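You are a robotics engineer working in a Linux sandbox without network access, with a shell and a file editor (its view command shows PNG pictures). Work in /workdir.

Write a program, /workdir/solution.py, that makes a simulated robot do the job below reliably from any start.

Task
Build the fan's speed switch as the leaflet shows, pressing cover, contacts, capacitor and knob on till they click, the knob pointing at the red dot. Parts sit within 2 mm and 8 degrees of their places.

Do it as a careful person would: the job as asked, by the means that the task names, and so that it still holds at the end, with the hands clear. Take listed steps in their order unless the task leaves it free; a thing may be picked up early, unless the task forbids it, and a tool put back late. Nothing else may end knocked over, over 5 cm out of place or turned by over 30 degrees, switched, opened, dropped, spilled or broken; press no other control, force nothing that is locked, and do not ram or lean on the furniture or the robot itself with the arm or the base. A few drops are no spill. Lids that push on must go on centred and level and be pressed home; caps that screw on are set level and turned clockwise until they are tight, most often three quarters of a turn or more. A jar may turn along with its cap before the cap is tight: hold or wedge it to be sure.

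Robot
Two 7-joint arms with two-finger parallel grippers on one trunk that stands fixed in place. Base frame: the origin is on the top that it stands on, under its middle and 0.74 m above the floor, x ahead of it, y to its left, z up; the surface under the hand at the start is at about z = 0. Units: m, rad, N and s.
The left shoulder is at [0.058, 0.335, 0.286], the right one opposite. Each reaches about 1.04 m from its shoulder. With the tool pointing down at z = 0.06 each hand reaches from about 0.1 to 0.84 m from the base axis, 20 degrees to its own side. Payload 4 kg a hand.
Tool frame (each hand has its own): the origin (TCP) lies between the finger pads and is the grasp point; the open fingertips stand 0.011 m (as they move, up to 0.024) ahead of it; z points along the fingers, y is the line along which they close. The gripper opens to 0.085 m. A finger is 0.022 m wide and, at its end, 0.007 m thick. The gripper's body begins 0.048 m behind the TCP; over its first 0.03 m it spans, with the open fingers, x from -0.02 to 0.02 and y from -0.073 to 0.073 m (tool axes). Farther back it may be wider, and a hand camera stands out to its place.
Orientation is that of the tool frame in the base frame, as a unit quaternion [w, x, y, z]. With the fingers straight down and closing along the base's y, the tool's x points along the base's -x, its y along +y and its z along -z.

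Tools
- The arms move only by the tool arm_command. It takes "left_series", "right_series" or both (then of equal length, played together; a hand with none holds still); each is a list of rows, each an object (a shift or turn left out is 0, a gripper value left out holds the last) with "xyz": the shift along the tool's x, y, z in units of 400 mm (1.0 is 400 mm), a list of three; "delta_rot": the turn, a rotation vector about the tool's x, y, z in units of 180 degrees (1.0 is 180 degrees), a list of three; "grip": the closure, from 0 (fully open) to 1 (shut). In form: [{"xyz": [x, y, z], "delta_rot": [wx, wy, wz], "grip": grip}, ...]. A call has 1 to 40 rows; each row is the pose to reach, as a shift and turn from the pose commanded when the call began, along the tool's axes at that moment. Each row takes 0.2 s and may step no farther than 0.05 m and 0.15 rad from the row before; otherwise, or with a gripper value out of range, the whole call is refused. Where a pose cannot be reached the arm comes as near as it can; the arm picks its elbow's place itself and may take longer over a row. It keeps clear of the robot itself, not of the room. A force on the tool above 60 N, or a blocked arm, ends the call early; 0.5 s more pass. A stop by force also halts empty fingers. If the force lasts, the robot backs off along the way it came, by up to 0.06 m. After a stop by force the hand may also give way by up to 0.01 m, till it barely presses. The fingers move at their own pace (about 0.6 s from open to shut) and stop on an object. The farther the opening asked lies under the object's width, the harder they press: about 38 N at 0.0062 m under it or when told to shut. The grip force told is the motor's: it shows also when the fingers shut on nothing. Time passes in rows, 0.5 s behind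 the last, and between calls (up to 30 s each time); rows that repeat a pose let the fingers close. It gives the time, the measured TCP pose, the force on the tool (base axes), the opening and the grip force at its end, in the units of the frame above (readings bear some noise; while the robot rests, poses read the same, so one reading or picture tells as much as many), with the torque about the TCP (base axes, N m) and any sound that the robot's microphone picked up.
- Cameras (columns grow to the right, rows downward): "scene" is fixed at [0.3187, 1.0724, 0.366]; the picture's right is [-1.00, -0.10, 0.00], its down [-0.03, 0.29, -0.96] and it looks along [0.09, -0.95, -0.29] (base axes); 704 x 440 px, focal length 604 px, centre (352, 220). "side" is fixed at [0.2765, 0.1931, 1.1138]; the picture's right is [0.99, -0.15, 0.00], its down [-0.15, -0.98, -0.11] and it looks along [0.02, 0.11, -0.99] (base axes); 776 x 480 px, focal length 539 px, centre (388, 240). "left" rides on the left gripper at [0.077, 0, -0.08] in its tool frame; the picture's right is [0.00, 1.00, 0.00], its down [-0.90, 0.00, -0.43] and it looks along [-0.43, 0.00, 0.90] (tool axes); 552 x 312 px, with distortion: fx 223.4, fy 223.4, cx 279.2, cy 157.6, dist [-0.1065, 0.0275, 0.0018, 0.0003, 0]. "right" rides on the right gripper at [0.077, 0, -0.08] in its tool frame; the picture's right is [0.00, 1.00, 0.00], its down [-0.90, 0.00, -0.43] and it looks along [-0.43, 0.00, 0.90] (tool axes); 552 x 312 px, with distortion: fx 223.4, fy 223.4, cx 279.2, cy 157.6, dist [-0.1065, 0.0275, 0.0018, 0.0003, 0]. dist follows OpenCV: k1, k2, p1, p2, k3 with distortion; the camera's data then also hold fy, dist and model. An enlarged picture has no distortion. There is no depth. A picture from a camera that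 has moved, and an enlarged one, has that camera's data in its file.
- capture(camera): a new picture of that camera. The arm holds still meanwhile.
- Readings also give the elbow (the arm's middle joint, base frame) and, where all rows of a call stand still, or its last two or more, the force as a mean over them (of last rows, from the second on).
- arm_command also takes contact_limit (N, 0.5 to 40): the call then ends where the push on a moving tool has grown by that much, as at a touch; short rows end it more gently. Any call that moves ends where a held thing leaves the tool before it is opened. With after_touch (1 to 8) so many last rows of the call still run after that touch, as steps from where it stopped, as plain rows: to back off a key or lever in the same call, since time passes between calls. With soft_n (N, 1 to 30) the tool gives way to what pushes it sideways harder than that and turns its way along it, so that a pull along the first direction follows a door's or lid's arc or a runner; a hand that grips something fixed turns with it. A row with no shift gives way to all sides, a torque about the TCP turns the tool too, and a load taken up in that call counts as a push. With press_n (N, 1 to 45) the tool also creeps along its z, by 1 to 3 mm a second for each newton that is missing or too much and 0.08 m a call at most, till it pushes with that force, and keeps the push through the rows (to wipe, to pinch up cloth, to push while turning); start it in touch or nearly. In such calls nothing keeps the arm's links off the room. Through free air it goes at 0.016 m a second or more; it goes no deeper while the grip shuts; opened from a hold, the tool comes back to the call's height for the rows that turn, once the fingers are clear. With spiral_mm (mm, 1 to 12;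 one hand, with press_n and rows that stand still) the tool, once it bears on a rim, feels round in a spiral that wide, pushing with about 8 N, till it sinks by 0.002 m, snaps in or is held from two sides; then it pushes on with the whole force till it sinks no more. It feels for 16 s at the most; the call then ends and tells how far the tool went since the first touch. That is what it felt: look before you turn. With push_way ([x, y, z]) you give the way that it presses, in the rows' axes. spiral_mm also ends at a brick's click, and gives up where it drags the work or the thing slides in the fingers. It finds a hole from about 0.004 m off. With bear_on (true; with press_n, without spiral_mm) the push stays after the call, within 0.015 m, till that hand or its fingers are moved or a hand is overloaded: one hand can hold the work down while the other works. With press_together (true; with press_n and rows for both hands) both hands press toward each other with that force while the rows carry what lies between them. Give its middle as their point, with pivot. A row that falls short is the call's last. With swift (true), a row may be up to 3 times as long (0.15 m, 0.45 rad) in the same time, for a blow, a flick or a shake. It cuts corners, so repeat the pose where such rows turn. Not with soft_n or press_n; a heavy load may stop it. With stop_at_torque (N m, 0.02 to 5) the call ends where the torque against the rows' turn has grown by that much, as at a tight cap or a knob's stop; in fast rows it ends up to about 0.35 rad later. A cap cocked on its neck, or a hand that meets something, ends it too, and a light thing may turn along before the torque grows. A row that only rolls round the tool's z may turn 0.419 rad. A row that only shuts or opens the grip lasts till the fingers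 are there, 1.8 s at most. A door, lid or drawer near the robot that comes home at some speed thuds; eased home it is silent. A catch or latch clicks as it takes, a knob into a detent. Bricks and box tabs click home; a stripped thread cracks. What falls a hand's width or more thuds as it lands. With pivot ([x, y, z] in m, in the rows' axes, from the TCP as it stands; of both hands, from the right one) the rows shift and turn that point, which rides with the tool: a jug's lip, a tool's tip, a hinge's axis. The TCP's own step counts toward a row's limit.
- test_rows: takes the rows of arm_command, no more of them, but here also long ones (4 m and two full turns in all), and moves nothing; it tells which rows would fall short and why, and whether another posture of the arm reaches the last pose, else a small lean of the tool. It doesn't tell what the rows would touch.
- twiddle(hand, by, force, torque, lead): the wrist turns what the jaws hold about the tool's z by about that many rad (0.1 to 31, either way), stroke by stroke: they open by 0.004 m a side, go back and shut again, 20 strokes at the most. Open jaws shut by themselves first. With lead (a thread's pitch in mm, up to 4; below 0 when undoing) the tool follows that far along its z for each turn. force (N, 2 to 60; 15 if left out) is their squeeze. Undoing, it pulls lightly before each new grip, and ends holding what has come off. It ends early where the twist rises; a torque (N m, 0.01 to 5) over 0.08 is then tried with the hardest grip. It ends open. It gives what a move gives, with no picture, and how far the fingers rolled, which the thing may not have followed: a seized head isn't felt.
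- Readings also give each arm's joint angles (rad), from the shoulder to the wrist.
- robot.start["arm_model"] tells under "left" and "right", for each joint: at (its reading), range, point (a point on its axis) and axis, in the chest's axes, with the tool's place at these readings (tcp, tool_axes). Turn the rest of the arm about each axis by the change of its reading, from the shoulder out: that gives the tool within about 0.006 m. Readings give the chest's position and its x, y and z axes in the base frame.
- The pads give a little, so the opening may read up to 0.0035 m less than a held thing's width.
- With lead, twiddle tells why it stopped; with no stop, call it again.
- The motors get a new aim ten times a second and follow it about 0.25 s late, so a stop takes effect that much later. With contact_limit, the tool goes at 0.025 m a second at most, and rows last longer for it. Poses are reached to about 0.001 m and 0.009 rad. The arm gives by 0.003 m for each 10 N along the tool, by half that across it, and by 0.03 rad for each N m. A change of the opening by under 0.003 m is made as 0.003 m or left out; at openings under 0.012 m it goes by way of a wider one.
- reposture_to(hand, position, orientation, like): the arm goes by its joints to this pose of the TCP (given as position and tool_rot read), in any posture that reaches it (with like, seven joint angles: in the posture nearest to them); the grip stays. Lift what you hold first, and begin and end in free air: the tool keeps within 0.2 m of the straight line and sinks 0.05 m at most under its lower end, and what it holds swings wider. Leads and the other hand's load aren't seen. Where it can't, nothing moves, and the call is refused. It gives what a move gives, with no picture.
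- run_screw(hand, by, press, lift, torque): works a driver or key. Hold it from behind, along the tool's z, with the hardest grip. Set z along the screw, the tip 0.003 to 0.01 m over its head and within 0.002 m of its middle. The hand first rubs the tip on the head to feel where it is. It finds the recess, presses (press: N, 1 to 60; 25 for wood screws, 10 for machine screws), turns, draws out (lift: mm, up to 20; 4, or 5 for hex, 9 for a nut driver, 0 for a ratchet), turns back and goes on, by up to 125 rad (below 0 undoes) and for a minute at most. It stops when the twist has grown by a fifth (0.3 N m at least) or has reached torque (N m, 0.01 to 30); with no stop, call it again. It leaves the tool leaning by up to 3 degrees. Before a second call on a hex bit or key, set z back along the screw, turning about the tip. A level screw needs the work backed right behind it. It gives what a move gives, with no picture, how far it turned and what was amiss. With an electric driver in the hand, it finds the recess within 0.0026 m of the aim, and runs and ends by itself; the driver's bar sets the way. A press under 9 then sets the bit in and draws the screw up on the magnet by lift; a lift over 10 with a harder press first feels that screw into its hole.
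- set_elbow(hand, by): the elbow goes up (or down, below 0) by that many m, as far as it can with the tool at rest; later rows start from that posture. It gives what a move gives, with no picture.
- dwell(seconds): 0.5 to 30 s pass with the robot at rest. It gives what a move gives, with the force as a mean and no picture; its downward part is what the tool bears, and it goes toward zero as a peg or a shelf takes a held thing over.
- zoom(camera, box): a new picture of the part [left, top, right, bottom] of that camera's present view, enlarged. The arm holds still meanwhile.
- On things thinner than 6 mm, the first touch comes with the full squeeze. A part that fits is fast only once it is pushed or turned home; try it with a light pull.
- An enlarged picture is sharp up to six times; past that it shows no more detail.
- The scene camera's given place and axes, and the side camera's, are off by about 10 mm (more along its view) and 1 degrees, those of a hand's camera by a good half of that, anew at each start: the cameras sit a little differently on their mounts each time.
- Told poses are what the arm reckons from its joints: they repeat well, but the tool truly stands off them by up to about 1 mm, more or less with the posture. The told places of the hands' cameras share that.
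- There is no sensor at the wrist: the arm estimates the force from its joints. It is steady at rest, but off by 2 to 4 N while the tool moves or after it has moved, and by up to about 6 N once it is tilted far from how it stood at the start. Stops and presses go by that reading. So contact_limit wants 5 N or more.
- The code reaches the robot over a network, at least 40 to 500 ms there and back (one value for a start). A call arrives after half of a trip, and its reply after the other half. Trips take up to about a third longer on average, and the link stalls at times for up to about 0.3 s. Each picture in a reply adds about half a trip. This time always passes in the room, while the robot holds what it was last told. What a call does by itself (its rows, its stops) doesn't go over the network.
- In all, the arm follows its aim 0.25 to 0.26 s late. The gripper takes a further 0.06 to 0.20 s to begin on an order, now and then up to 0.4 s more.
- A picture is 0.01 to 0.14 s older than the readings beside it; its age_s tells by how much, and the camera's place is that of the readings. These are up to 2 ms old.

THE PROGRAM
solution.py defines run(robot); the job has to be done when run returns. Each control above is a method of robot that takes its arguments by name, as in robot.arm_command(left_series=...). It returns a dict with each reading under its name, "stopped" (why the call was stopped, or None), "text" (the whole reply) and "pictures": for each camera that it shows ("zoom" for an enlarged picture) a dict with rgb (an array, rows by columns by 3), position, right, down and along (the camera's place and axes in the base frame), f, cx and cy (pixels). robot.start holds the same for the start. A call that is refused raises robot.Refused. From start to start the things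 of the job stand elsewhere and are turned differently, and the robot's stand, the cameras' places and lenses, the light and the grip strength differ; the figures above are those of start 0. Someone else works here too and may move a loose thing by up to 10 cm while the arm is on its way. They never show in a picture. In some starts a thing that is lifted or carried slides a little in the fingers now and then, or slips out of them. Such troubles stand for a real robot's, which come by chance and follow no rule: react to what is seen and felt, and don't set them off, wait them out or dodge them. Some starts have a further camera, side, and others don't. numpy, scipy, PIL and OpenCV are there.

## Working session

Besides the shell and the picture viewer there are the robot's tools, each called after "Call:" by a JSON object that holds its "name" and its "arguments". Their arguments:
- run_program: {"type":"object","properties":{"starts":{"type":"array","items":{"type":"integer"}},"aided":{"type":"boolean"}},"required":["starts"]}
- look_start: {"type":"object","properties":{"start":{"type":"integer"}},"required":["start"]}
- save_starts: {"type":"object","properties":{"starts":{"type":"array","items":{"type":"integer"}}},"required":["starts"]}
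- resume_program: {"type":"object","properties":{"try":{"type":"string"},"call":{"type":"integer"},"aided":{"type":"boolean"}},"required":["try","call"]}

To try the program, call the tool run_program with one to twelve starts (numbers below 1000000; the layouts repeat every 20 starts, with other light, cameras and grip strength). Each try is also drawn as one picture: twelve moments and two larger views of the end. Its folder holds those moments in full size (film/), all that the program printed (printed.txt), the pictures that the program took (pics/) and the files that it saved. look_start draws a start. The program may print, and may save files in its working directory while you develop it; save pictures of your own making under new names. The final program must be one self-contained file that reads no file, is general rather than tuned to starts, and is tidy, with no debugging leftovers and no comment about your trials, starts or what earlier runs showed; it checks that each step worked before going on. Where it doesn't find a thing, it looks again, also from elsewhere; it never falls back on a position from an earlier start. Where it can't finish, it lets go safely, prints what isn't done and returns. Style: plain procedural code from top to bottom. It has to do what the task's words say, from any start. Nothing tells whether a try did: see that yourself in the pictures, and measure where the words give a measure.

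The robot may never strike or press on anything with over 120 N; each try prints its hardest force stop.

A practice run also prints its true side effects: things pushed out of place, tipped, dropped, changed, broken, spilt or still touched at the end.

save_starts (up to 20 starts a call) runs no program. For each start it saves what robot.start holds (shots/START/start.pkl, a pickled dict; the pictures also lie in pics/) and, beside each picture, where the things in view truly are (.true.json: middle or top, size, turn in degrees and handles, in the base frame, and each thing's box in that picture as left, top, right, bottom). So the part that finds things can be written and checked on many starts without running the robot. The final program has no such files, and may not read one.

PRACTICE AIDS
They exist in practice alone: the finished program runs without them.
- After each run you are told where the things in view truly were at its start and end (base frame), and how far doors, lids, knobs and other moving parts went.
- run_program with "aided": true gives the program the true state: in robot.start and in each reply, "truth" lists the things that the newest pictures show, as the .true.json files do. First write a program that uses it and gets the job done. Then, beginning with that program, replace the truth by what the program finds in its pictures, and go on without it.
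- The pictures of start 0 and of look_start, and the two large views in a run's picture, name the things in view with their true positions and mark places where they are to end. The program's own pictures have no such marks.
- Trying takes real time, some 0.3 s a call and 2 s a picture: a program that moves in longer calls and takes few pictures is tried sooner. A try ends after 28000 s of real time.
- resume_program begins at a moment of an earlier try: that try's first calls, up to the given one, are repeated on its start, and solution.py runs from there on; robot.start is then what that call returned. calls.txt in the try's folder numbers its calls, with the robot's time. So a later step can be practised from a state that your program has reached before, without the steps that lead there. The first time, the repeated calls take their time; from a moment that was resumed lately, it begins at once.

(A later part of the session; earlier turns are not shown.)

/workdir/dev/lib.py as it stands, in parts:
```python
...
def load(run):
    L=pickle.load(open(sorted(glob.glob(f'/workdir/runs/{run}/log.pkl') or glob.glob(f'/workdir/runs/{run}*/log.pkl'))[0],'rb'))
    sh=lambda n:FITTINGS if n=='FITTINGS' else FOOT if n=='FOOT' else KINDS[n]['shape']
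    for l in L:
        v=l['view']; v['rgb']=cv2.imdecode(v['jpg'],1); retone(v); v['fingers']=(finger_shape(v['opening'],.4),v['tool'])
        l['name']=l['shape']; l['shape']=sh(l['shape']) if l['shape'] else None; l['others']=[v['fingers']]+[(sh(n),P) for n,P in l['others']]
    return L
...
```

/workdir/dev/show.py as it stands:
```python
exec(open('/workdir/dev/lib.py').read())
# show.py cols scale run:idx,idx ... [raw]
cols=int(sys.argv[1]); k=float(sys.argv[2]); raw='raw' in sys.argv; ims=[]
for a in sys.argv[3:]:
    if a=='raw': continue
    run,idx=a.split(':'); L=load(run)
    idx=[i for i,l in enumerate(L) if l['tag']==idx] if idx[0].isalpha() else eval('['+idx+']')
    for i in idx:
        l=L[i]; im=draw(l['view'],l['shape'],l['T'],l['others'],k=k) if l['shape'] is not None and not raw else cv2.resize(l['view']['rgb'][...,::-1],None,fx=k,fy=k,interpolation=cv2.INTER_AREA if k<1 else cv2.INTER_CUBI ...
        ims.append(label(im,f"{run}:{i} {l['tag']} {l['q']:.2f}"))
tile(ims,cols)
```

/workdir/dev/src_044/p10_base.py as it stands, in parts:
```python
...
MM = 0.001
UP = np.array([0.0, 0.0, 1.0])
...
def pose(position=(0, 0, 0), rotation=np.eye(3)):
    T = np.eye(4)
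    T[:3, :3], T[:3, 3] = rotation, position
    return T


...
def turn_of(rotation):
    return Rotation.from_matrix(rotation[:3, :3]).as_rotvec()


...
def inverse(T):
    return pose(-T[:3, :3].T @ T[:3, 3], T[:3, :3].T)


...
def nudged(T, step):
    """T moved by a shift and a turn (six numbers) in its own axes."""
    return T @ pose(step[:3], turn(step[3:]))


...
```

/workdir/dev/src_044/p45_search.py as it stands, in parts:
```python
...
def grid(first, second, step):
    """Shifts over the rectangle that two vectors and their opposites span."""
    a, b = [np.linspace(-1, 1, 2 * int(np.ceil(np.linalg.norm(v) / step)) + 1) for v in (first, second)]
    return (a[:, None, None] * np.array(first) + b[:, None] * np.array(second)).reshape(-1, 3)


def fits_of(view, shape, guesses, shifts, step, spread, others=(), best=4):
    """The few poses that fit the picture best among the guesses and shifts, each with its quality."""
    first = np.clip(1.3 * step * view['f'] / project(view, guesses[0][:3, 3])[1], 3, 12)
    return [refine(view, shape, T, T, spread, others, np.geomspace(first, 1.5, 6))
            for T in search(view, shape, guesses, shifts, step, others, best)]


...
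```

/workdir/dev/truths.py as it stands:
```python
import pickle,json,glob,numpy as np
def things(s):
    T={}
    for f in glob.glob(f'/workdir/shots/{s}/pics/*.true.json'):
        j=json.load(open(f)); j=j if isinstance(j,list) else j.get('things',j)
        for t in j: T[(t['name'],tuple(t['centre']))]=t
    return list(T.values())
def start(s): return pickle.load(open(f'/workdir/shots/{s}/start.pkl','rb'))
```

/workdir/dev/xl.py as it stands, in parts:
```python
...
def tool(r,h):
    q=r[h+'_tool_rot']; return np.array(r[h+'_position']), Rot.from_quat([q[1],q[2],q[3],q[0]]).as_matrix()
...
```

View /workdir/dev/m.png

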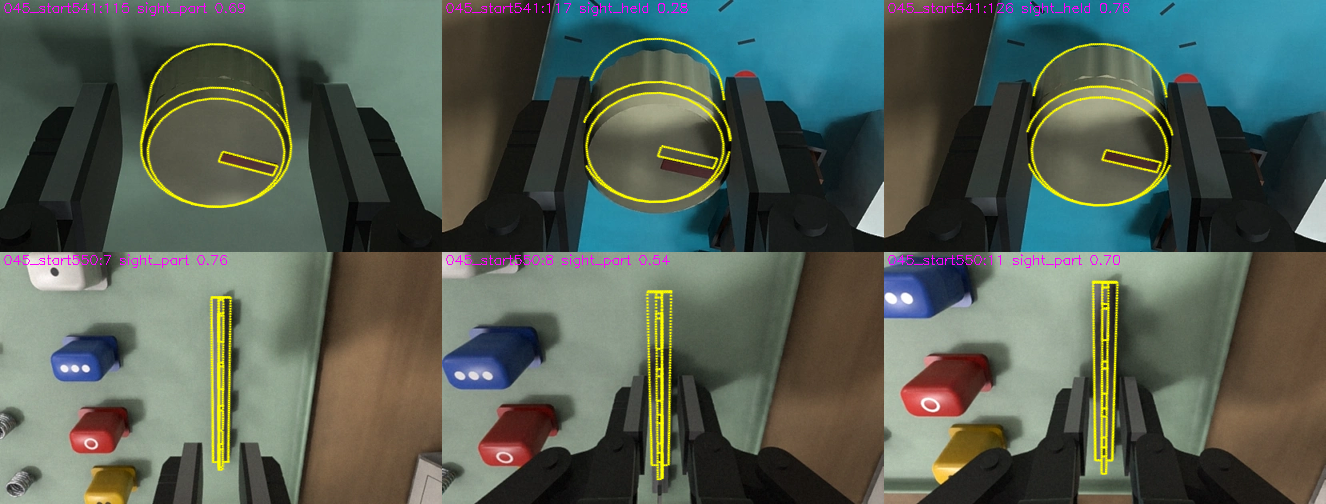

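Call:
{"name": "run_program", "arguments": {"starts": [543,546,549,551,552,553,555,556,560,561,574,578]}}

```text
start 543: the program ran to its end; ended at 568 s after 352 calls; force stops 0; side effects: none; picture: runs/046_start543/film.png
truly, at the start (base frame, m): weighted fan foot middle [0.357, 0.211, 0.025], turned -137.0 degrees; key spring middle [0.586, 0.448, 0.011], turned -138.0 degrees; red switch key middle [0.562, 0.343, 0.017], turned -138.0 degrees; key spring middle [0.553, 0.418, 0.011], turned -138.0 degrees; white switch key middle [0.627, 0.402, 0.017], turned -138.0 degrees; key spring middle [0.52, 0.389, 0.011], turned -138.0 degrees; yellow switch key middle [0.529, 0.313, 0.017], turned -138.0 degrees; key spring middle [0.488, 0.359, 0.011], turned -138.0 degrees; blue switch key middle [0.595, 0.372, 0.017], turned -138.0 degrees; latch bar middle [0.627, 0.304, 0.012], turned -138.0 degrees; contact block middle [0.225, 0.1, 0.016], turned -136.0 degrees; contact block middle [0.185, 0.061, 0.016], turned -136.0 degrees; contact block middle [0.145, 0.022, 0.016], turned -136.0 degrees; switch cover middle [0.278, -0.033, 0.014], turned -136.0 degrees; capacitor middle [0.256, 0.052, 0.019], turned -136.0 degrees; timer knob middle [0.193, -0.01, 0.013], turned -136.0 degrees
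truly, at the end (base frame, m): weighted fan foot middle [0.357, 0.211, 0.025], turned -137.0 degrees; key spring middle [0.298, 0.215, 0.031], turned -95.0 degrees; red switch key middle [0.355, 0.27, 0.05], turned -137.0 degrees; key spring middle [0.317, 0.234, 0.031], turned -94.0 degrees; white switch key middle [0.336, 0.252, 0.05], turned -137.0 degrees; key spring middle [0.356, 0.269, 0.031], turned -97.0 degrees; yellow switch key middle [0.317, 0.234, 0.05], turned -137.0 degrees; key spring middle [0.336, 0.251, 0.031], turned -92.0 degrees; blue switch key middle [0.298, 0.216, 0.05], turned -136.0 degrees; latch bar middle [0.344, 0.225, 0.032], turned -137.0 degrees; contact block middle [0.337, 0.175, 0.036], turned -137.0 degrees; contact block middle [0.375, 0.211, 0.036], turned -137.0 degrees; contact block middle [0.356, 0.193, 0.036], turned -137.0 degrees; switch cover middle [0.332, 0.237, 0.034], turned -137.0 degrees; capacitor middle [0.432, 0.213, 0.038], turned -137.0 degrees; timer knob middle [0.351, 0.133, 0.034], turned -136.0 degrees
The speed switch is built.

start 546: the program ran to its end; ended at 660 s after 359 calls; force stops 0; side effects: none; picture: runs/046_start546/film.png
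truly, at the start (base frame, m): weighted fan foot middle [0.401, 0.2, 0.025], turned -140.0 degrees; key spring middle [0.551, 0.469, 0.011], turned -132.0 degrees; red switch key middle [0.538, 0.363, 0.017], turned -132.0 degrees; key spring middle [0.521, 0.437, 0.011], turned -132.0 degrees; white switch key middle [0.597, 0.428, 0.017], turned -132.0 degrees; key spring middle [0.492, 0.404, 0.011], turned -132.0 degrees; yellow switch key middle [0.508, 0.33, 0.017], turned -132.0 degrees; key spring middle [0.462, 0.372, 0.011], turned -132.0 degrees; blue switch key middle [0.567, 0.395, 0.017], turned -132.0 degrees; latch bar middle [0.606, 0.33, 0.012], turned -132.0 degrees; contact block middle [0.205, 0.147, 0.016], turned -133.0 degrees; contact block middle [0.167, 0.106, 0.016], turned -133.0 degrees; contact block middle [0.128, 0.065, 0.016], turned -133.0 degrees; switch cover middle [0.263, 0.016, 0.014], turned -133.0 degrees; capacitor middle [0.238, 0.1, 0.019], turned -133.0 degrees; timer knob middle [0.178, 0.035, 0.013], turned -133.0 degrees
truly, at the end (base frame, m): weighted fan foot middle [0.401, 0.2, 0.025], turned -140.0 degrees; key spring middle [0.344, 0.209, 0.031], turned -120.0 degrees; red switch key middle [0.403, 0.259, 0.05], turned -140.0 degrees; key spring middle [0.363, 0.226, 0.031], turned -100.0 degrees; white switch key middle [0.383, 0.242, 0.05], turned -140.0 degrees; key spring middle [0.384, 0.242, 0.031], turned -89.0 degrees; yellow switch key middle [0.363, 0.225, 0.05], turned -140.0 degrees; key spring middle [0.403, 0.26, 0.031], turned -90.0 degrees; blue switch key middle [0.343, 0.208, 0.05], turned -140.0 degrees; latch bar middle [0.389, 0.216, 0.032], turned -140.0 degrees; contact block middle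 [0.379, 0.166, 0.036], turned -138.0 degrees; contact block middle [0.419, 0.2, 0.036], turned -140.0 degrees; contact block middle [0.399, 0.183, 0.036], turned -140.0 degrees; switch cover middle [0.378, 0.228, 0.034], turned -139.0 degrees; capacitor middle [0.476, 0.198, 0.039], turned -139.0 degrees; timer knob middle [0.391, 0.123, 0.034], turned -139.0 degrees
Trying again: the cover is not where it was.
The speed switch is built.

start 549: the program ran to its end; ended at 508 s after 349 calls; force stops 0; side effects: none; picture: runs/046_start549/film.png
truly, at the start (base frame, m): weighted fan foot middle [0.374, 0.223, 0.025], turned -126.0 degrees; key spring middle [0.567, 0.462, 0.011], turned -135.0 degrees; red switch key middle [0.548, 0.356, 0.017], turned -135.0 degrees; key spring middle [0.535, 0.431, 0.011], turned -135.0 degrees; white switch key middle [0.61, 0.417, 0.017], turned -135.0 degrees; key spring middle [0.504, 0.4, 0.011], turned -135.0 degrees; yellow switch key middle [0.516, 0.325, 0.017], turned -135.0 degrees; key spring middle [0.473, 0.369, 0.011], turned -135.0 degrees; blue switch key middle [0.579, 0.386, 0.017], turned -135.0 degrees; latch bar middle [0.614, 0.32, 0.012], turned -135.0 degrees; contact block middle [0.213, 0.125, 0.016], turned -139.0 degrees; contact block middle [0.171, 0.088, 0.016], turned -139.0 degrees; contact block middle [0.129, 0.052, 0.016], turned -139.0 degrees; switch cover middle [0.258, -0.011, 0.014], turned -139.0 degrees; capacitor middle [0.241, 0.075, 0.019], turned -139.0 degrees; timer knob middle [0.175, 0.017, 0.013], turned -139.0 degrees
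truly, at the end (base frame, m): weighted fan foot middle [0.374, 0.223, 0.025], turned -126.0 degrees; key spring middle [0.315, 0.217, 0.031], turned -84.0 degrees; red switch key middle [0.361, 0.28, 0.05], turned -126.0 degrees; key spring middle [0.331, 0.238, 0.031], turned -82.0 degrees; white switch key middle [0.346, 0.259, 0.05], turned -126.0 degrees; key spring middle [0.346, 0.259, 0.031], turned -81.0 degrees; yellow switch key middle [0.331, 0.238, 0.05], turned -126.0 degrees; key spring middle [0.361, 0.28, 0.031], turned -84.0 degrees; blue switch key middle [0.315, 0.217, 0.05], turned -126.0 degrees; latch bar middle [0.358, 0.234, 0.032], turned -126.0 degrees; contact block middle [0.376, 0.205, 0.036], turned -125.0 degrees; contact block middle [0.361, 0.184, 0.036], turned -126.0 degrees; contact block middle [0.391, 0.226, 0.036], turned -127.0 degrees; switch cover middle [0.345, 0.244, 0.034], turned -126.0 degrees; capacitor middle [0.447, 0.239, 0.038], turned -126.0 degrees; timer knob middle [0.382, 0.145, 0.034], turned -125.0 degrees
The speed switch is built.

start 551: the program ran to its end; ended at 538 s after 354 calls; force stops 0; side effects: none; picture: runs/046_start551/film.png
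truly, at the start (base frame, m): weighted fan foot middle [0.368, 0.207, 0.025], turned -141.0 degrees; key spring middle [0.544, 0.466, 0.011], turned -134.0 degrees; red switch key middle [0.528, 0.36, 0.017], turned -134.0 degrees; key spring middle [0.514, 0.434, 0.011], turned -134.0 degrees; white switch key middle [0.589, 0.423, 0.017], turned -134.0 degrees; key spring middle [0.483, 0.403, 0.011], turned -134.0 degrees; yellow switch key middle [0.497, 0.328, 0.017], turned -134.0 degrees; key spring middle [0.453, 0.371, 0.011], turned -134.0 degrees; blue switch key middle [0.558, 0.391, 0.017], turned -134.0 degrees; latch bar middle [0.595, 0.326, 0.012], turned -134.0 degrees; contact block middle [0.211, 0.115, 0.016], turned -135.0 degrees; contact block middle [0.172, 0.076, 0.016], turned -135.0 degrees; contact block middle [0.132, 0.036, 0.016], turned -135.0 degrees; switch cover middle [0.265, -0.018, 0.014], turned -135.0 degrees; capacitor middle [0.243, 0.067, 0.019], turned -135.0 degrees; timer knob middle [0.18, 0.005, 0.013], turned -135.0 degrees
truly, at the end (base frame, m): weighted fan foot middle [0.368, 0.207, 0.025], turned -141.0 degrees; key spring middle [0.311, 0.216, 0.031], turned -129.0 degrees; red switch key middle [0.371, 0.266, 0.05], turned -141.0 degrees; key spring middle [0.331, 0.232, 0.031], turned -91.0 degrees; white switch key middle [0.351, 0.249, 0.05], turned -141.0 degrees; key spring middle [0.351, 0.249, 0.031], turned -93.0 degrees; yellow switch key middle [0.331, 0.233, 0.05], turned -141.0 degrees; key spring middle [0.371, 0.266, 0.031], turned -95.0 degrees; blue switch key middle [0.31, 0.216, 0.05], turned -141.0 degrees; latch bar middle [0.356, 0.222, 0.032], turned -141.0 degrees; contact block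 middle [0.346, 0.173, 0.036], turned -141.0 degrees; contact block middle [0.366, 0.189, 0.036], turned -142.0 degrees; contact block middle [0.386, 0.206, 0.036], turned -140.0 degrees; switch cover middle [0.345, 0.235, 0.034], turned -140.0 degrees; capacitor middle [0.443, 0.204, 0.039], turned -141.0 degrees; timer knob middle [0.357, 0.13, 0.034], turned -140.0 degrees
The speed switch is built.

start 552: the program ran to its end; ended at 618 s after 392 calls; force stops 0; side effects: none; picture: runs/046_start552/film.png
truly, at the start (base frame, m): weighted fan foot middle [0.371, 0.202, 0.025], turned -134.0 degrees; key spring middle [0.554, 0.449, 0.011], turned -131.0 degrees; red switch key middle [0.542, 0.341, 0.017], turned -131.0 degrees; key spring middle [0.525, 0.415, 0.011], turned -131.0 degrees; white switch key middle [0.6, 0.408, 0.017], turned -131.0 degrees; key spring middle [0.496, 0.382, 0.011], turned -131.0 degrees; yellow switch key middle [0.514, 0.308, 0.017], turned -131.0 degrees; key spring middle [0.467, 0.349, 0.011], turned -131.0 degrees; blue switch key middle [0.571, 0.375, 0.017], turned -131.0 degrees; latch bar middle [0.611, 0.311, 0.012], turned -131.0 degrees; contact block middle [0.221, 0.102, 0.016], turned -132.0 degrees; contact block middle [0.184, 0.061, 0.016], turned -132.0 degrees; contact block middle [0.146, 0.019, 0.016], turned -132.0 degrees; switch cover middle [0.282, -0.027, 0.014], turned -132.0 degrees; capacitor middle [0.255, 0.056, 0.019], turned -132.0 degrees; timer knob middle [0.196, -0.009, 0.013], turned -132.0 degrees
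truly, at the end (base frame, m): weighted fan foot middle [0.371, 0.201, 0.025], turned -134.0 degrees; key spring middle [0.312, 0.205, 0.031], turned -88.0 degrees; red switch key middle [0.367, 0.26, 0.05], turned -134.0 degrees; key spring middle [0.33, 0.223, 0.031], turned -89.0 degrees; white switch key middle [0.348, 0.241, 0.05], turned -134.0 degrees; key spring middle [0.349, 0.241, 0.031], turned -101.0 degrees; yellow switch key middle [0.33, 0.223, 0.05], turned -134.0 degrees; key spring middle [0.366, 0.26, 0.031], turned -82.0 degrees; blue switch key middle [0.312, 0.204, 0.05], turned -134.0 degrees; latch bar middle [0.356, 0.215, 0.032], turned -134.0 degrees; contact block middle [0.388, 0.202, 0.036], turned -135.0 degrees; contact block middle [0.352, 0.165, 0.036], turned -135.0 degrees; contact block middle [0.37, 0.184, 0.036], turned -134.0 degrees; switch cover middle [0.345, 0.227, 0.034], turned -134.0 degrees; capacitor middle [0.446, 0.207, 0.039], turned -134.0 degrees; timer knob middle [0.367, 0.124, 0.034], turned -134.0 degrees
Trying again: the red key is not where it was.
Trying again: the knob is not to be made out in the fingers.
The speed switch is built.

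start 553: the program ran to its end; ended at 583 s after 351 calls; force stops 0; side effects: none; picture: runs/046_start553/film.png
truly, at the start (base frame, m): weighted fan foot middle [0.36, 0.236, 0.025], turned -142.0 degrees; key spring middle [0.556, 0.465, 0.011], turned -131.0 degrees; red switch key middle [0.545, 0.358, 0.017], turned -131.0 degrees; key spring middle [0.527, 0.432, 0.011], turned -131.0 degrees; white switch key middle [0.602, 0.424, 0.017], turned -131.0 degrees; key spring middle [0.498, 0.399, 0.011], turned -131.0 degrees; yellow switch key middle [0.516, 0.325, 0.017], turned -131.0 degrees; key spring middle [0.469, 0.365, 0.011], turned -131.0 degrees; blue switch key middle [0.574, 0.391, 0.017], turned -131.0 degrees; latch bar middle [0.614, 0.327, 0.012], turned -131.0 degrees; contact block middle [0.198, 0.128, 0.016], turned -134.0 degrees; contact block middle [0.159, 0.088, 0.016], turned -134.0 degrees; contact block middle [0.12, 0.047, 0.016], turned -134.0 degrees; switch cover middle [0.254, -0.004, 0.014], turned -134.0 degrees; capacitor middle [0.23, 0.08, 0.019], turned -134.0 degrees; timer knob middle [0.169, 0.017, 0.013], turned -134.0 degrees
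truly, at the end (base frame, m): weighted fan foot middle [0.36, 0.236, 0.025], turned -142.0 degrees; key spring middle [0.303, 0.247, 0.031], turned -127.0 degrees; red switch key middle [0.364, 0.295, 0.05], turned -142.0 degrees; key spring middle [0.323, 0.263, 0.031], turned -97.0 degrees; white switch key middle [0.343, 0.278, 0.05], turned -142.0 degrees; key spring middle [0.343, 0.279, 0.031], turned -91.0 degrees; yellow switch key middle [0.323, 0.263, 0.05], turned -142.0 degrees; key spring middle [0.364, 0.295, 0.031], turned -97.0 degrees; blue switch key middle [0.302, 0.247, 0.05], turned -142.0 degrees; latch bar middle [0.348, 0.252, 0.032], turned -142.0 degrees; contact block middle [0.377, 0.234, 0.036], turned -142.0 degrees; contact block middle [0.357, 0.218, 0.036], turned -142.0 degrees; contact block middle [0.336, 0.202, 0.036], turned -142.0 degrees; switch cover middle [0.338, 0.264, 0.034], turned -142.0 degrees; capacitor middle [0.435, 0.231, 0.038], turned -142.0 degrees; timer knob middle [0.346, 0.159, 0.034], turned -142.0 degrees
The speed switch is built.

start 555: the program ran to its end; ended at 572 s after 361 calls; force stops 0; side effects: none; picture: runs/046_start555/film.png
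truly, at the start (base frame, m): weighted fan foot middle [0.358, 0.215, 0.025], turned -136.0 degrees; key spring middle [0.549, 0.464, 0.011], turned -138.0 degrees; red switch key middle [0.526, 0.359, 0.017], turned -138.0 degrees; key spring middle [0.516, 0.434, 0.011], turned -138.0 degrees; white switch key middle [0.591, 0.418, 0.017], turned -138.0 degrees; key spring middle [0.484, 0.405, 0.011], turned -138.0 degrees; yellow switch key middle [0.493, 0.329, 0.017], turned -138.0 degrees; key spring middle [0.451, 0.375, 0.011], turned -138.0 degrees; blue switch key middle [0.558, 0.388, 0.017], turned -138.0 degrees; latch bar middle [0.59, 0.32, 0.012], turned -138.0 degrees; contact block middle [0.231, 0.102, 0.016], turned -137.0 degrees; contact block middle [0.19, 0.064, 0.016], turned -137.0 degrees; contact block middle [0.149, 0.026, 0.016], turned -137.0 degrees; switch cover middle [0.28, -0.033, 0.014], turned -137.0 degrees; capacitor middle [0.26, 0.053, 0.019], turned -137.0 degrees; timer knob middle [0.196, -0.007, 0.013], turned -137.0 degrees
truly, at the end (base frame, m): weighted fan foot middle [0.358, 0.215, 0.025], turned -136.0 degrees; key spring middle [0.317, 0.238, 0.031], turned -127.0 degrees; red switch key middle [0.355, 0.274, 0.05], turned -136.0 degrees; key spring middle [0.336, 0.256, 0.031], turned -98.0 degrees; white switch key middle [0.337, 0.256, 0.05], turned -136.0 degrees; key spring middle [0.299, 0.22, 0.031], turned -98.0 degrees; yellow switch key middle [0.318, 0.238, 0.05], turned -136.0 degrees; key spring middle [0.356, 0.274, 0.031], turned -96.0 degrees; blue switch key middle [0.299, 0.22, 0.05], turned -136.0 degrees; latch bar middle [0.344, 0.23, 0.032], turned -136.0 degrees; contact block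 middle [0.338, 0.18, 0.036], turned -136.0 degrees; contact block middle [0.375, 0.216, 0.036], turned -137.0 degrees; contact block middle [0.356, 0.198, 0.036], turned -136.0 degrees; switch cover middle [0.333, 0.241, 0.034], turned -136.0 degrees; capacitor middle [0.432, 0.218, 0.039], turned -136.0 degrees; timer knob middle [0.352, 0.138, 0.034], turned -136.0 degrees
Trying again: the capacitor is not where it was.
The speed switch is built.

start 556: the program ran to its end; ended at 525 s after 357 calls; force stops 0; side effects: none; picture: runs/046_start556/film.png
truly, at the start (base frame, m): weighted fan foot middle [0.385, 0.19, 0.025], turned -130.0 degrees; key spring middle [0.565, 0.451, 0.011], turned -131.0 degrees; red switch key middle [0.554, 0.344, 0.017], turned -131.0 degrees; key spring middle [0.536, 0.418, 0.011], turned -131.0 degrees; white switch key middle [0.612, 0.41, 0.017], turned -131.0 degrees; key spring middle [0.507, 0.385, 0.011], turned -131.0 degrees; yellow switch key middle [0.525, 0.311, 0.017], turned -131.0 degrees; key spring middle [0.478, 0.351, 0.011], turned -131.0 degrees; blue switch key middle [0.583, 0.377, 0.017], turned -131.0 degrees; latch bar middle [0.623, 0.313, 0.012], turned -131.0 degrees; contact block middle [0.191, 0.128, 0.016], turned -133.0 degrees; contact block middle [0.153, 0.087, 0.016], turned -133.0 degrees; contact block middle [0.115, 0.046, 0.016], turned -133.0 degrees; switch cover middle [0.25, -0.002, 0.014], turned -133.0 degrees; capacitor middle [0.224, 0.082, 0.019], turned -133.0 degrees; timer knob middle [0.164, 0.017, 0.013], turned -133.0 degrees
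truly, at the end (base frame, m): weighted fan foot middle [0.385, 0.19, 0.025], turned -130.0 degrees; key spring middle [0.326, 0.189, 0.031], turned -78.0 degrees; red switch key middle [0.376, 0.248, 0.05], turned -130.0 degrees; key spring middle [0.377, 0.249, 0.031], turned -85.0 degrees; white switch key middle [0.359, 0.229, 0.05], turned -130.0 degrees; key spring middle [0.343, 0.209, 0.031], turned -83.0 degrees; yellow switch key middle [0.342, 0.209, 0.05], turned -130.0 degrees; key spring middle [0.36, 0.229, 0.031], turned -78.0 degrees; blue switch key middle [0.326, 0.189, 0.05], turned -130.0 degrees; latch bar middle [0.37, 0.203, 0.032], turned -130.0 degrees; contact block middle [0.369, 0.153, 0.036], turned -130.0 degrees; contact block middle [0.385, 0.173, 0.036], turned -130.0 degrees; contact block middle [0.402, 0.192, 0.036], turned -130.0 degrees; switch cover middle [0.357, 0.213, 0.034], turned -131.0 degrees; capacitor middle [0.459, 0.201, 0.039], turned -130.0 degrees; timer knob middle [0.387, 0.112, 0.034], turned -130.0 degrees
The speed switch is built.

start 560: the program ran to its end; ended at 490 s after 354 calls; force stops 0; side effects: none; picture: runs/046_start560/film.png
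truly, at the start (base frame, m): weighted fan foot middle [0.346, 0.22, 0.025], turned -131.0 degrees; key spring middle [0.536, 0.464, 0.011], turned -118.0 degrees; red switch key middle [0.549, 0.357, 0.017], turned -118.0 degrees; key spring middle [0.515, 0.426, 0.011], turned -118.0 degrees; white switch key middle [0.59, 0.435, 0.017], turned -118.0 degrees; key spring middle [0.494, 0.387, 0.011], turned -118.0 degrees; yellow switch key middle [0.528, 0.319, 0.017], turned -118.0 degrees; key spring middle [0.473, 0.348, 0.011], turned -118.0 degrees; blue switch key middle [0.57, 0.396, 0.017], turned -118.0 degrees; latch bar middle [0.622, 0.343, 0.012], turned -118.0 degrees; contact block middle [0.211, 0.115, 0.016], turned -135.0 degrees; contact block middle [0.172, 0.076, 0.016], turned -135.0 degrees; contact block middle [0.132, 0.036, 0.016], turned -135.0 degrees; switch cover middle [0.265, -0.018, 0.014], turned -135.0 degrees; capacitor middle [0.243, 0.067, 0.019], turned -135.0 degrees; timer knob middle [0.18, 0.005, 0.013], turned -135.0 degrees
truly, at the end (base frame, m): weighted fan foot middle [0.346, 0.22, 0.025], turned -131.0 degrees; key spring middle [0.287, 0.22, 0.031], turned -97.0 degrees; red switch key middle [0.338, 0.278, 0.05], turned -131.0 degrees; key spring middle [0.304, 0.239, 0.031], turned -67.0 degrees; white switch key middle [0.321, 0.258, 0.05], turned -131.0 degrees; key spring middle [0.338, 0.279, 0.031], turned -71.0 degrees; yellow switch key middle [0.304, 0.239, 0.05], turned -131.0 degrees; key spring middle [0.321, 0.258, 0.031], turned -62.0 degrees; blue switch key middle [0.287, 0.219, 0.05], turned -131.0 degrees; latch bar middle [0.331, 0.233, 0.032], turned -131.0 degrees; contact block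 middle [0.347, 0.203, 0.036], turned -130.0 degrees; contact block middle [0.33, 0.183, 0.036], turned -131.0 degrees; contact block middle [0.364, 0.222, 0.036], turned -131.0 degrees; switch cover middle [0.319, 0.244, 0.034], turned -131.0 degrees; capacitor middle [0.42, 0.23, 0.039], turned -131.0 degrees; timer knob middle [0.348, 0.142, 0.034], turned -131.0 degrees
The speed switch is built.

start 561: the program ran to its end; ended at 703 s after 390 calls; force stops 0; side effects: none; picture: runs/046_start561/film.png
truly, at the start (base frame, m): weighted fan foot middle [0.232, -0.088, 0.025], turned -101.0 degrees; key spring middle [0.155, 0.219, 0.011], turned -88.0 degrees; red switch key middle [0.219, 0.133, 0.017], turned -88.0 degrees; key spring middle [0.156, 0.175, 0.011], turned -88.0 degrees; white switch key middle [0.217, 0.221, 0.017], turned -88.0 degrees; key spring middle [0.157, 0.131, 0.011], turned -88.0 degrees; yellow switch key middle [0.221, 0.089, 0.017], turned -88.0 degrees; key spring middle [0.159, 0.087, 0.011], turned -88.0 degrees; blue switch key middle [0.218, 0.177, 0.017], turned -88.0 degrees; latch bar middle [0.291, 0.158, 0.012], turned -88.0 degrees; contact block middle [0.168, -0.269, 0.016], turned -90.0 degrees; contact block middle [0.168, -0.325, 0.016], turned -90.0 degrees; contact block middle [0.168, -0.381, 0.016], turned -90.0 degrees; switch cover middle [0.3, -0.325, 0.014], turned -90.0 degrees; capacitor middle [0.224, -0.281, 0.019], turned -90.0 degrees; timer knob middle [0.224, -0.369, 0.013], turned -90.0 degrees
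truly, at the end (base frame, m): weighted fan foot middle [0.232, -0.088, 0.025], turned -101.0 degrees; red switch key middle [0.196, -0.042, 0.05], turned -100.0 degrees; white switch key middle [0.191, -0.068, 0.05], turned -101.0 degrees; yellow switch key middle [0.187, -0.093, 0.05], turned -101.0 degrees; blue switch key middle [0.182, -0.119, 0.05], turned -100.0 degrees; latch bar middle [0.213, -0.085, 0.032], turned -101.0 degrees; contact block middle [0.246, -0.078, 0.036], turned -101.0 degrees; contact block middle [0.237, -0.129, 0.036], turned -101.0 degrees; contact block middle [0.242, -0.103, 0.036], turned -102.0 degrees; switch cover middle [0.197, -0.082, 0.034], turned -100.0 degrees; capacitor middle [0.292, -0.043, 0.039], turned -101.0 degrees; timer knob middle [0.273, -0.155, 0.034], turned -100.0 degrees; contact tray middle [0.24, -0.325, 0.006], turned -90.0 degrees; switch leaflet middle [0.529, -0.075, 0.133], turned -85.0 degrees; key tray middle [0.229, 0.156, 0.006], turned -88.0 degrees
The speed switch is built.

start 574: the program ran to its end; ended at 562 s after 405 calls; force stops 0; side effects: none; picture: runs/046_start574/film.png
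truly, at the start (base frame, m): weighted fan foot middle [0.187, 0.129, 0.025], turned -89.0 degrees; key spring middle [0.192, 0.43, 0.011], turned -92.0 degrees; red switch key middle [0.251, 0.34, 0.017], turned -92.0 degrees; key spring middle [0.19, 0.386, 0.011], turned -92.0 degrees; white switch key middle [0.253, 0.428, 0.017], turned -92.0 degrees; key spring middle [0.189, 0.342, 0.011], turned -92.0 degrees; yellow switch key middle [0.25, 0.296, 0.017], turned -92.0 degrees; key spring middle [0.188, 0.298, 0.011], turned -92.0 degrees; blue switch key middle [0.252, 0.384, 0.017], turned -92.0 degrees; latch bar middle [0.324, 0.36, 0.012], turned -92.0 degrees; contact block middle [0.161, -0.069, 0.016], turned -94.0 degrees; contact block middle [0.157, -0.125, 0.016], turned -94.0 degrees; contact block middle [0.153, -0.181, 0.016], turned -94.0 degrees; switch cover middle [0.289, -0.134, 0.014], turned -94.0 degrees; capacitor middle [0.216, -0.085, 0.019], turned -94.0 degrees; timer knob middle [0.21, -0.173, 0.013], turned -94.0 degrees
truly, at the end (base frame, m): weighted fan foot middle [0.187, 0.129, 0.025], turned -89.0 degrees; key spring middle [0.144, 0.116, 0.031], turned -89.0 degrees; red switch key middle [0.143, 0.167, 0.05], turned -89.0 degrees; key spring middle [0.143, 0.142, 0.031], turned -77.0 degrees; white switch key middle [0.143, 0.141, 0.05], turned -89.0 degrees; key spring middle [0.142, 0.168, 0.031], turned -61.0 degrees; yellow switch key middle [0.144, 0.115, 0.05], turned -89.0 degrees; key spring middle [0.144, 0.09, 0.031], turned -64.0 degrees; blue switch key middle [0.144, 0.089, 0.05], turned -89.0 degrees; latch bar middle [0.168, 0.129, 0.032], turned -89.0 degrees; contact block middle [0.2, 0.116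, 0.036], turned -89.0 degrees; contact block middle [0.199, 0.142, 0.036], turned -90.0 degrees; contact block middle [0.2, 0.09, 0.036], turned -89.0 degrees; switch cover middle [0.151, 0.128, 0.034], turned -89.0 degrees; capacitor middle [0.236, 0.186, 0.039], turned -89.0 degrees; timer knob middle [0.241, 0.072, 0.034], turned -90.0 degrees
Trying again: the spring is not where it was.
The speed switch is built.

start 578: the program ran to its end; ended at 654 s after 387 calls; force stops 0; side effects: none; picture: runs/046_start578/film.png
truly, at the start (base frame, m): weighted fan foot middle [0.368, -0.184, 0.025], turned -56.0 degrees; key spring middle [0.127, 0.005, 0.011], turned -44.0 degrees; red switch key middle [0.234, -0.011, 0.017], turned -44.0 degrees; key spring middle [0.159, -0.026, 0.011], turned -44.0 degrees; white switch key middle [0.17, 0.05, 0.017], turned -44.0 degrees; key spring middle [0.191, -0.056, 0.011], turned -44.0 degrees; yellow switch key middle [0.266, -0.041, 0.017], turned -44.0 degrees; key spring middle [0.223, -0.086, 0.011], turned -44.0 degrees; blue switch key middle [0.202, 0.019, 0.017], turned -44.0 degrees; latch bar middle [0.267, 0.056, 0.012], turned -44.0 degrees; contact block middle [0.447, -0.357, 0.016], turned -46.0 degrees; contact block middle [0.486, -0.397, 0.016], turned -46.0 degrees; contact block middle [0.525, -0.437, 0.016], turned -46.0 degrees; switch cover middle [0.581, -0.305, 0.014], turned -46.0 degrees; capacitor middle [0.496, -0.326, 0.019], turned -46.0 degrees; timer knob middle [0.557, -0.39, 0.013], turned -46.0 degrees
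truly, at the end (base frame, m): weighted fan foot middle [0.368, -0.185, 0.025], turned -55.0 degrees; key spring middle [0.339, -0.221, 0.031], turned 170.0 degrees; red switch key middle [0.31, -0.178, 0.05], turned -55.0 degrees; key spring middle [0.324, -0.2, 0.031], turned -159.0 degrees; white switch key middle [0.325, -0.199, 0.05], turned -55.0 degrees; key spring middle [0.354, -0.242, 0.031], turned -160.0 degrees; yellow switch key middle [0.339, -0.221, 0.05], turned -55.0 degrees; key spring middle [0.31, -0.178, 0.031], turned -160.0 degrees; blue switch key middle [0.354, -0.242, 0.05], turned -57.0 degrees; latch bar middle [0.352, -0.196, 0.032], turned -55.0 degrees; contact block middle [0.4, -0.21, 0.036], turned -56.0 degrees; contact block middle [0.37, -0.167, 0.036], turned -55.0 degrees; contact block middle [0.385, -0.189, 0.036], turned -56.0 degrees; switch cover middle [0.338, -0.206, 0.034], turned -55.0 degrees; capacitor middle [0.377, -0.111, 0.039], turned -55.0 degrees; timer knob middle [0.444, -0.203, 0.034], turned -54.0 degrees
The speed switch is built.
```

```bash
cd /workdir; awk '/===== 14/,0' runs/046_start552/trace.txt | cut -c1-200 | head -28; grep -h "hold_in" runs/04[56]_*/trace.txt | awk '{print $NF}' | sort -n | head -24 | tr '\n' ' '
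```

```text
===== 14 knob t 533.5 call 330
  choose pick_up left cost 0.2 gap 43 lean [0. 0.] rolls [ 0.21 -0.43] 1.2s
    send l pick_up 9 gap 0.0430  to [333.1 111.8 100. ] err [ 0.1 -0.1  0.5] F [0.8, -0.6, 0.5] op 0.0435 el [0.19  0.217 0.67 ] 0.01 q7 -0.635  t 537.4
    send l pick_up 9 gap 0.0430  to [196.7  -9.6 100. ] err [-0.7  0.2  0.3] F [0.1, 0.6, 1.1] op 0.0435 el [0.159 0.173 0.664] 0.03 q7 -0.347  t 539.9
  locate#115 sight_part knob q 0.75 d [ 0.5 -0.2  0.  -0.  -0.  -8.6] 0.1s
  pointer pointed sight_part -0.4 deg
    send l pick_up 17  {'contact_limit': 10} to [196.2  -9.9  32.2] err [-0.2 -0.1  0.4] F [-0.4, 0.0, -0.3] op 0.0435 el [0.178 0.116 0.629] 0.03 q7 -0.386  t 544.5
  locate#116 sight_part knob q 0.72 d [-0.4 -0.1 -0.2  0.  -0.  -1.2] 0.2s
  pointer pointed sight_part -0.3 deg
    send l pick_up 2 gap 0.0000  to [196.2  -9.9  32.2] err [-0.2 -0.3  0.5] F [-0.4, 0.1, -0.3] op 0.0307 el [0.178 0.116 0.629] 0.03 q7 -0.386  t 546.4
    send l hover 13   to [367.8 123.3 104.4] err [0.1 0.3 0. ] F [-1.6, -0.1, 0.0] op 0.0307 el [0.231 0.256 0.663] 0.03 q7 0.279  t 549.7
  locate#117 sight_foot FITTINGS q 0.86 d [-0.4 -0.8 -0.3 -0.  -0.4 -0.2] 0.1s
    send l hover 10  {'contact_limit': 10} to [367.5 124.2  70.5] err [ 0.1 -0.   0.3] F [0.1, 0.0, -0.5] op 0.0307 el [0.253 0.241 0.649] 0.03 q7 0.255  t 553.0
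  locate#118 hold_in q 0.38
  locate#119 hold_in q 0.24
  locate#120 hold_in q 0.39
  locate#121 hold_in q 0.22
  locate#122 hold_in q 0.20
!!! TROUBLE sight_held the knob is not to be made out in the fingers
  hold [0. 0. 0.] [0. 0. 0.]
    send l lift_clear 5   to [367.5 124.2 104.3] err [-0.1 -0.6  0.9] F [-2.0, -0.1, -1.7] op 0.0307 el [0.23  0.257 0.664] 0.03 q7 0.279  t 556.1
    send l put_back 8   to [196.2  -9.9 104.3] err [-0.3 -0.1  0.2] F [-0.4, 0.8, -0.9] op 0.0307 el [0.159 0.177 0.665] 0.03 q7 -0.344  t 558.5
    send l put_back 18  {'contact_limit': 8} to [196.2  -9.9  32.2] err [-0.7  0.7  0.1] F [-0.3, 0.7, 1.6] op 0.0307 el [0.179 0.118 0.629] 0.03 q7 -0.396  t 562.8
    send l let_go 2 gap 0.0387  to [196.2  -9.9  32.2] err [-0.6  0.5  0.2] F [0.0, 0.6, 0.9] op 0.0391 el [0.178 0.117 0.629] 0.03 q7 -0.4  t 564.2
    send l lift_clear 8   to [196.2  -9.9 100. ] err [-0.5  0.1  0.8] F [-0.9, -1.0, -0.9] op 0.0391 el [0.16  0.172 0.663] 0.03 q7 -0.353  t 566.5
    send l go_over 4 gap 0.0850  to [226.2  -9.9 170. ] err [0.3 0.3 1.1] F [-0.4, 0.7, 0.7] op 0.0853 el [0.143 0.216 0.682] 0.02 q7 -0.428  t 568.6
  mosaic#123 [196.2  -9.9  32.2]
  parts [('knob', [196.3, -9.5, 3.5], -131, 0.72)] 0.3s
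0.20 0.22 0.24 0.25 0.26 0.28 0.28 0.30 0.38 0.39 0.50 0.51 0.51 0.52 0.52 0.52 0.53 0.53 0.54 0.54 0.55 0.55 0.56 0.56 
```

```bash
cd /workdir; python dev/show.py 3 1.0 046_start552:116,118,127 2>&1 | tail -3; grep -h "  hold \[" runs/0[34]*/trace.txt | grep -v TRUE | python -c "
import sys,re,numpy as np
A=np.array([[float(x) for x in re.findall(r'-?[\d.]+',l)][:6] for l in sys.stdin])
print(len(A)); 
for i in range(3): print(i,np.percentile(A[:,i],[0,0.5,2,50,98,99.5,100]))
big=A[(abs(A[:,0])>1.2)|(A[:,2]>2.0)]
print(big[:60])
"
```

```text
874
0 [-1.2    -1.     -0.9    -0.1     0.4     0.6635  1.    ]
1 [-0.7    -0.6    -0.4    -0.      0.4     0.5635  0.7   ]
2 [-1.4    -0.6635 -0.3     0.1     1.3     3.2175  4.6   ]
[[  0.2  -0.    3.4  -1.3 -10.4  -3.1]
 [ -0.1  -0.1   2.2   0.4   0.2   1.5]
 [  0.1  -0.1   2.2   0.6  -8.5  -7.6]
 [ -0.3   0.5   4.6   7.7  -0.7  -6.5]
 [  0.4  -0.    2.9  -3.4 -11.    0.7]
 [  0.3  -0.1   3.4  -0.5  35.3  -2.7]
 [  0.2  -0.    4.6  -3.7   1.8  -5.7]
 [  0.2  -0.1   3.6   0.   -0.7  -7.4]]
```

View /workdir/dev/m.png

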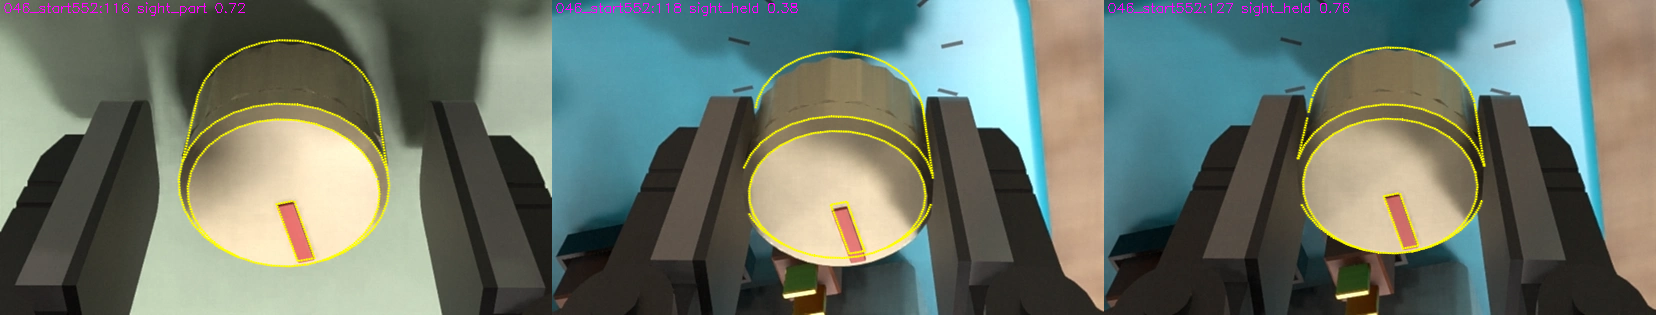

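```bash
cd /workdir; cat src/p45*.py; sed -n 1,20p dev/lib.py | cut -c1-200; cat > /tmp/t1.py <<'EOF'
exec(open('/workdir/dev/lib.py').read())
for run,idx in (('045_start541',(117,126)),('046_start552',(118,127))):
    L=load(run)
    for i in idx:
        l=L[i]; v=l['view']; g=l['guess']; tool=v['tool']
        shifts=np.concatenate([grid(4*MM*tool[:3,0],1*MM*tool[:3,1],0.5*MM)+z*MM*UP for z in np.arange(-5,5.1,0.5)])
        pad=tool@pose((0,0,0.015))
        guesses=[nudged(pad,(0,0,0,0,0.03*k,0))@inverse(pad)@g for k in range(-6,7)]
        fits=fits_of(v,l['shape'],guesses,shifts,0.5*MM,np.r_[[1*MM]*3,.03,.03,.02],[v['fingers']],8)
        for T,q in sorted(fits,key=lambda f:-f[1])[:3]:
            print(run,i,'q %.2f'%q,np.round(tool[:3,:3].T@(T-g)[:3,3]*1e3,1),np.round(tool[:3,:3].T@turn_of(T@inverse(g)),3))
EOF
python /tmp/t1.py
```

```text
def edge_field(view, cell):
    """The picture's edges on a grid of cell pixels: strength as length, twice the direction as angle."""
    small = cv2.resize(view['tones'], None, fx=1 / cell, fy=1 / cell, interpolation=cv2.INTER_AREA)
    gx, gy = cv2.Sobel(small, -1, 1, 0, scale=0.125), cv2.Sobel(small, -1, 0, 1, scale=0.125)
    xx, xy, yy = (gx * gx).sum(2), (gx * gy).sum(2), (gy * gy).sum(2)
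    contrast = np.sqrt(xx + yy) / (small.mean(2) + 40)
    field = np.dstack([xx - yy, 2 * xy]) * (contrast / (contrast + 0.08) / (xx + yy + 1e-6))[..., None]
    field = np.pad(cv2.GaussianBlur(field, (0, 0), 0.5), ((1, 1), (1, 1), (0, 0)))
    return np.ascontiguousarray(field, np.float32).view(np.complex64)[..., 0]


def edge_scores(view, shape, guesses, shifts, step, others=(), count=200):
    """How well each guessed pose, at each shift (spaced by step), agrees with the picture's edges."""
    depth = project(view, guesses[0][:3, 3] + shifts.mean(0))[1]
    cell = max(1.0, 0.8 * step * view['f'] / depth)
    field = edge_field(view, cell)
    back = inverse(view['camera'])
    moves = (shifts @ back[:3, :3].T).astype(np.float32)
    scores = np.zeros((len(guesses), len(shifts)))
    for i, T in enumerate(guesses):
        points = edge_points(view, shape, T, others, count)
        if len(points['at']) < 12:
            continue
        normals = image_edges(view, points, T)[1]
        wanted = (points['weight'] * (normals[:, 0] - 1j * normals[:, 1]) ** 2).astype(np.complex64)
        q = apply(back @ T, points['at']).astype(np.float32)
        scale = np.float32(view['f'] / cell) / (q[:, 2] + moves[:, 2:])
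        u, v = [np.clip((q[:, k] + moves[:, k:k + 1]) * scale + np.float32((view['centre'][k] + 0.5) / cell + 1),
                        0, field.shape[1 - k] - 1).astype(np.int32) for k in (0, 1)]
        scores[i] = (field[v, u] @ wanted).real / points['weight'].sum()
    return scores


def search(view, shape, guesses, shifts, step, others, best):
    """The best distinct poses among the guesses and shifts."""
    scores = edge_scores(view, shape, guesses, shifts, step, others)
    corners = shape['edges'][::max(1, len(shape['edges']) // 20), 0]
    found = []
    for flat in np.argsort(-scores, axis=None)[:3000]:
        i, k = divmod(flat, len(shifts))
        T = shifted(guesses[i], shifts[k])
        spots = apply(T, corners)
        if all(np.linalg.norm(spots - other, axis=1).max() > 2.5 * step for _, other in found):
            found.append((T, spots))
            if len(found) == best:
                break
    return [T for T, _ in found]


def grid(first, second, step):
    """Shifts over the rectangle that two vectors and their opposites span."""
    a, b = [np.linspace(-1, 1, 2 * int(np.ceil(np.linalg.norm(v) / step)) + 1) for v in (first, second)]
    return (a[:, None, None] * np.array(first) + b[:, None] * np.array(second)).reshape(-1, 3)


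def fits_of(view, shape, guesses, shifts, step, spread, others=(), best=4):
    """The few poses that fit the picture best among the guesses and shifts, each with its quality."""
    first = np.clip(1.3 * step * view['f'] / project(view, guesses[0][:3, 3])[1], 3, 12)
    return [refine(view, shape, T, T, spread, others, np.geomspace(first, 1.5, 6))
            for T in search(view, shape, guesses, shifts, step, others, best)]


def locate(view, shape, guesses, shifts, step, spread, others=()):
    return max(fits_of(view, shape, guesses, shifts, step, spread, others), key=lambda fit: fit[1])
import glob,pickle,sys,time
sys.path.insert(0,'/workdir/dev')
for _f in sorted(glob.glob('/workdir/src/p*.py')): exec(compile(open(_f).read(),_f,'exec'))
from truths import things,start
np.set_printoptions(precision=3,suppress=True,linewidth=200)
def draw(view,shape,T,others=(),k=1,img=None,col=(0,255,255),count=600):
    if img is None: img=cv2.resize(view['rgb'][...,::-1],None,fx=k,fy=k,interpolation=cv2.INTER_CUBIC)
    pts=edge_points(view,shape,T,others,count)
    for u in project(view,apply(T,pts['at']))[0]:
        cv2.circle(img,tuple(np.round(((u+.5)*k-.5)*16).astype(int)),9,col,-1,cv2.LINE_AA,4)
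    return img
def tile(ims,cols,name='/workdir/dev/m.png'):
    h=max(i.shape[0] for i in ims); w=max(i.shape[1] for i in ims)
    ims=[np.pad(i,((0,h-i.shape[0]),(0,w-i.shape[1]),(0,0))) for i in ims]
    while len(ims)%cols: ims.append(np.zeros_like(ims[0]))
    cv2.imwrite(name,np.vstack([np.hstack(ims[i:i+cols]) for i in range(0,len(ims),cols)]))
def label(im,t):
    im=np.ascontiguousarray(im); cv2.putText(im,str(t),(3,12),0,0.45,(255,0,255),1); return im
def retone(v):
    v['tones']=cv2.GaussianBlur(v['rgb'].astype(np.float32),(0,0),0.7); return v
045_start541 117 q 0.76 [-0.9  0.  -2. ] [-0.002 -0.015  0.001]
045_start541 117 q 0.76 [-1.   0.  -1.9] [-0.002 -0.015  0.001]
045_start541 117 q 0.75 [-1.3 -0.  -1.6] [-0.001 -0.024  0.002]
045_start541 126 q 0.77 [-1. -0.  1.] [-0.001 -0.011  0.001]
045_start541 126 q 0.77 [-1.1  0.   1.1] [-0.002 -0.01   0.001]
045_start541 126 q 0.76 [-0.6  0.   0.7] [-0.002 -0.001  0.001]
046_start552 118 q 0.77 [-1.1 -0.2 -2. ] [-0.002 -0.007  0.001]
046_start552 118 q 0.76 [-1.4 -0.2 -1.7] [-0.002 -0.012  0.001]
046_start552 118 q 0.75 [-0.7 -0.2 -2.3] [-0.001 -0.001  0.001]
046_start552 127 q 0.77 [-1.2 -0.1  1. ] [-0.002 -0.015 -0.001]
046_start552 127 q 0.76 [-0.6 -0.2  0.6] [-0.001 -0.006 -0.003]
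046_start552 127 q 0.74 [-1.6 -0.1  1.4] [-0.001 -0.021 -0.001]
```

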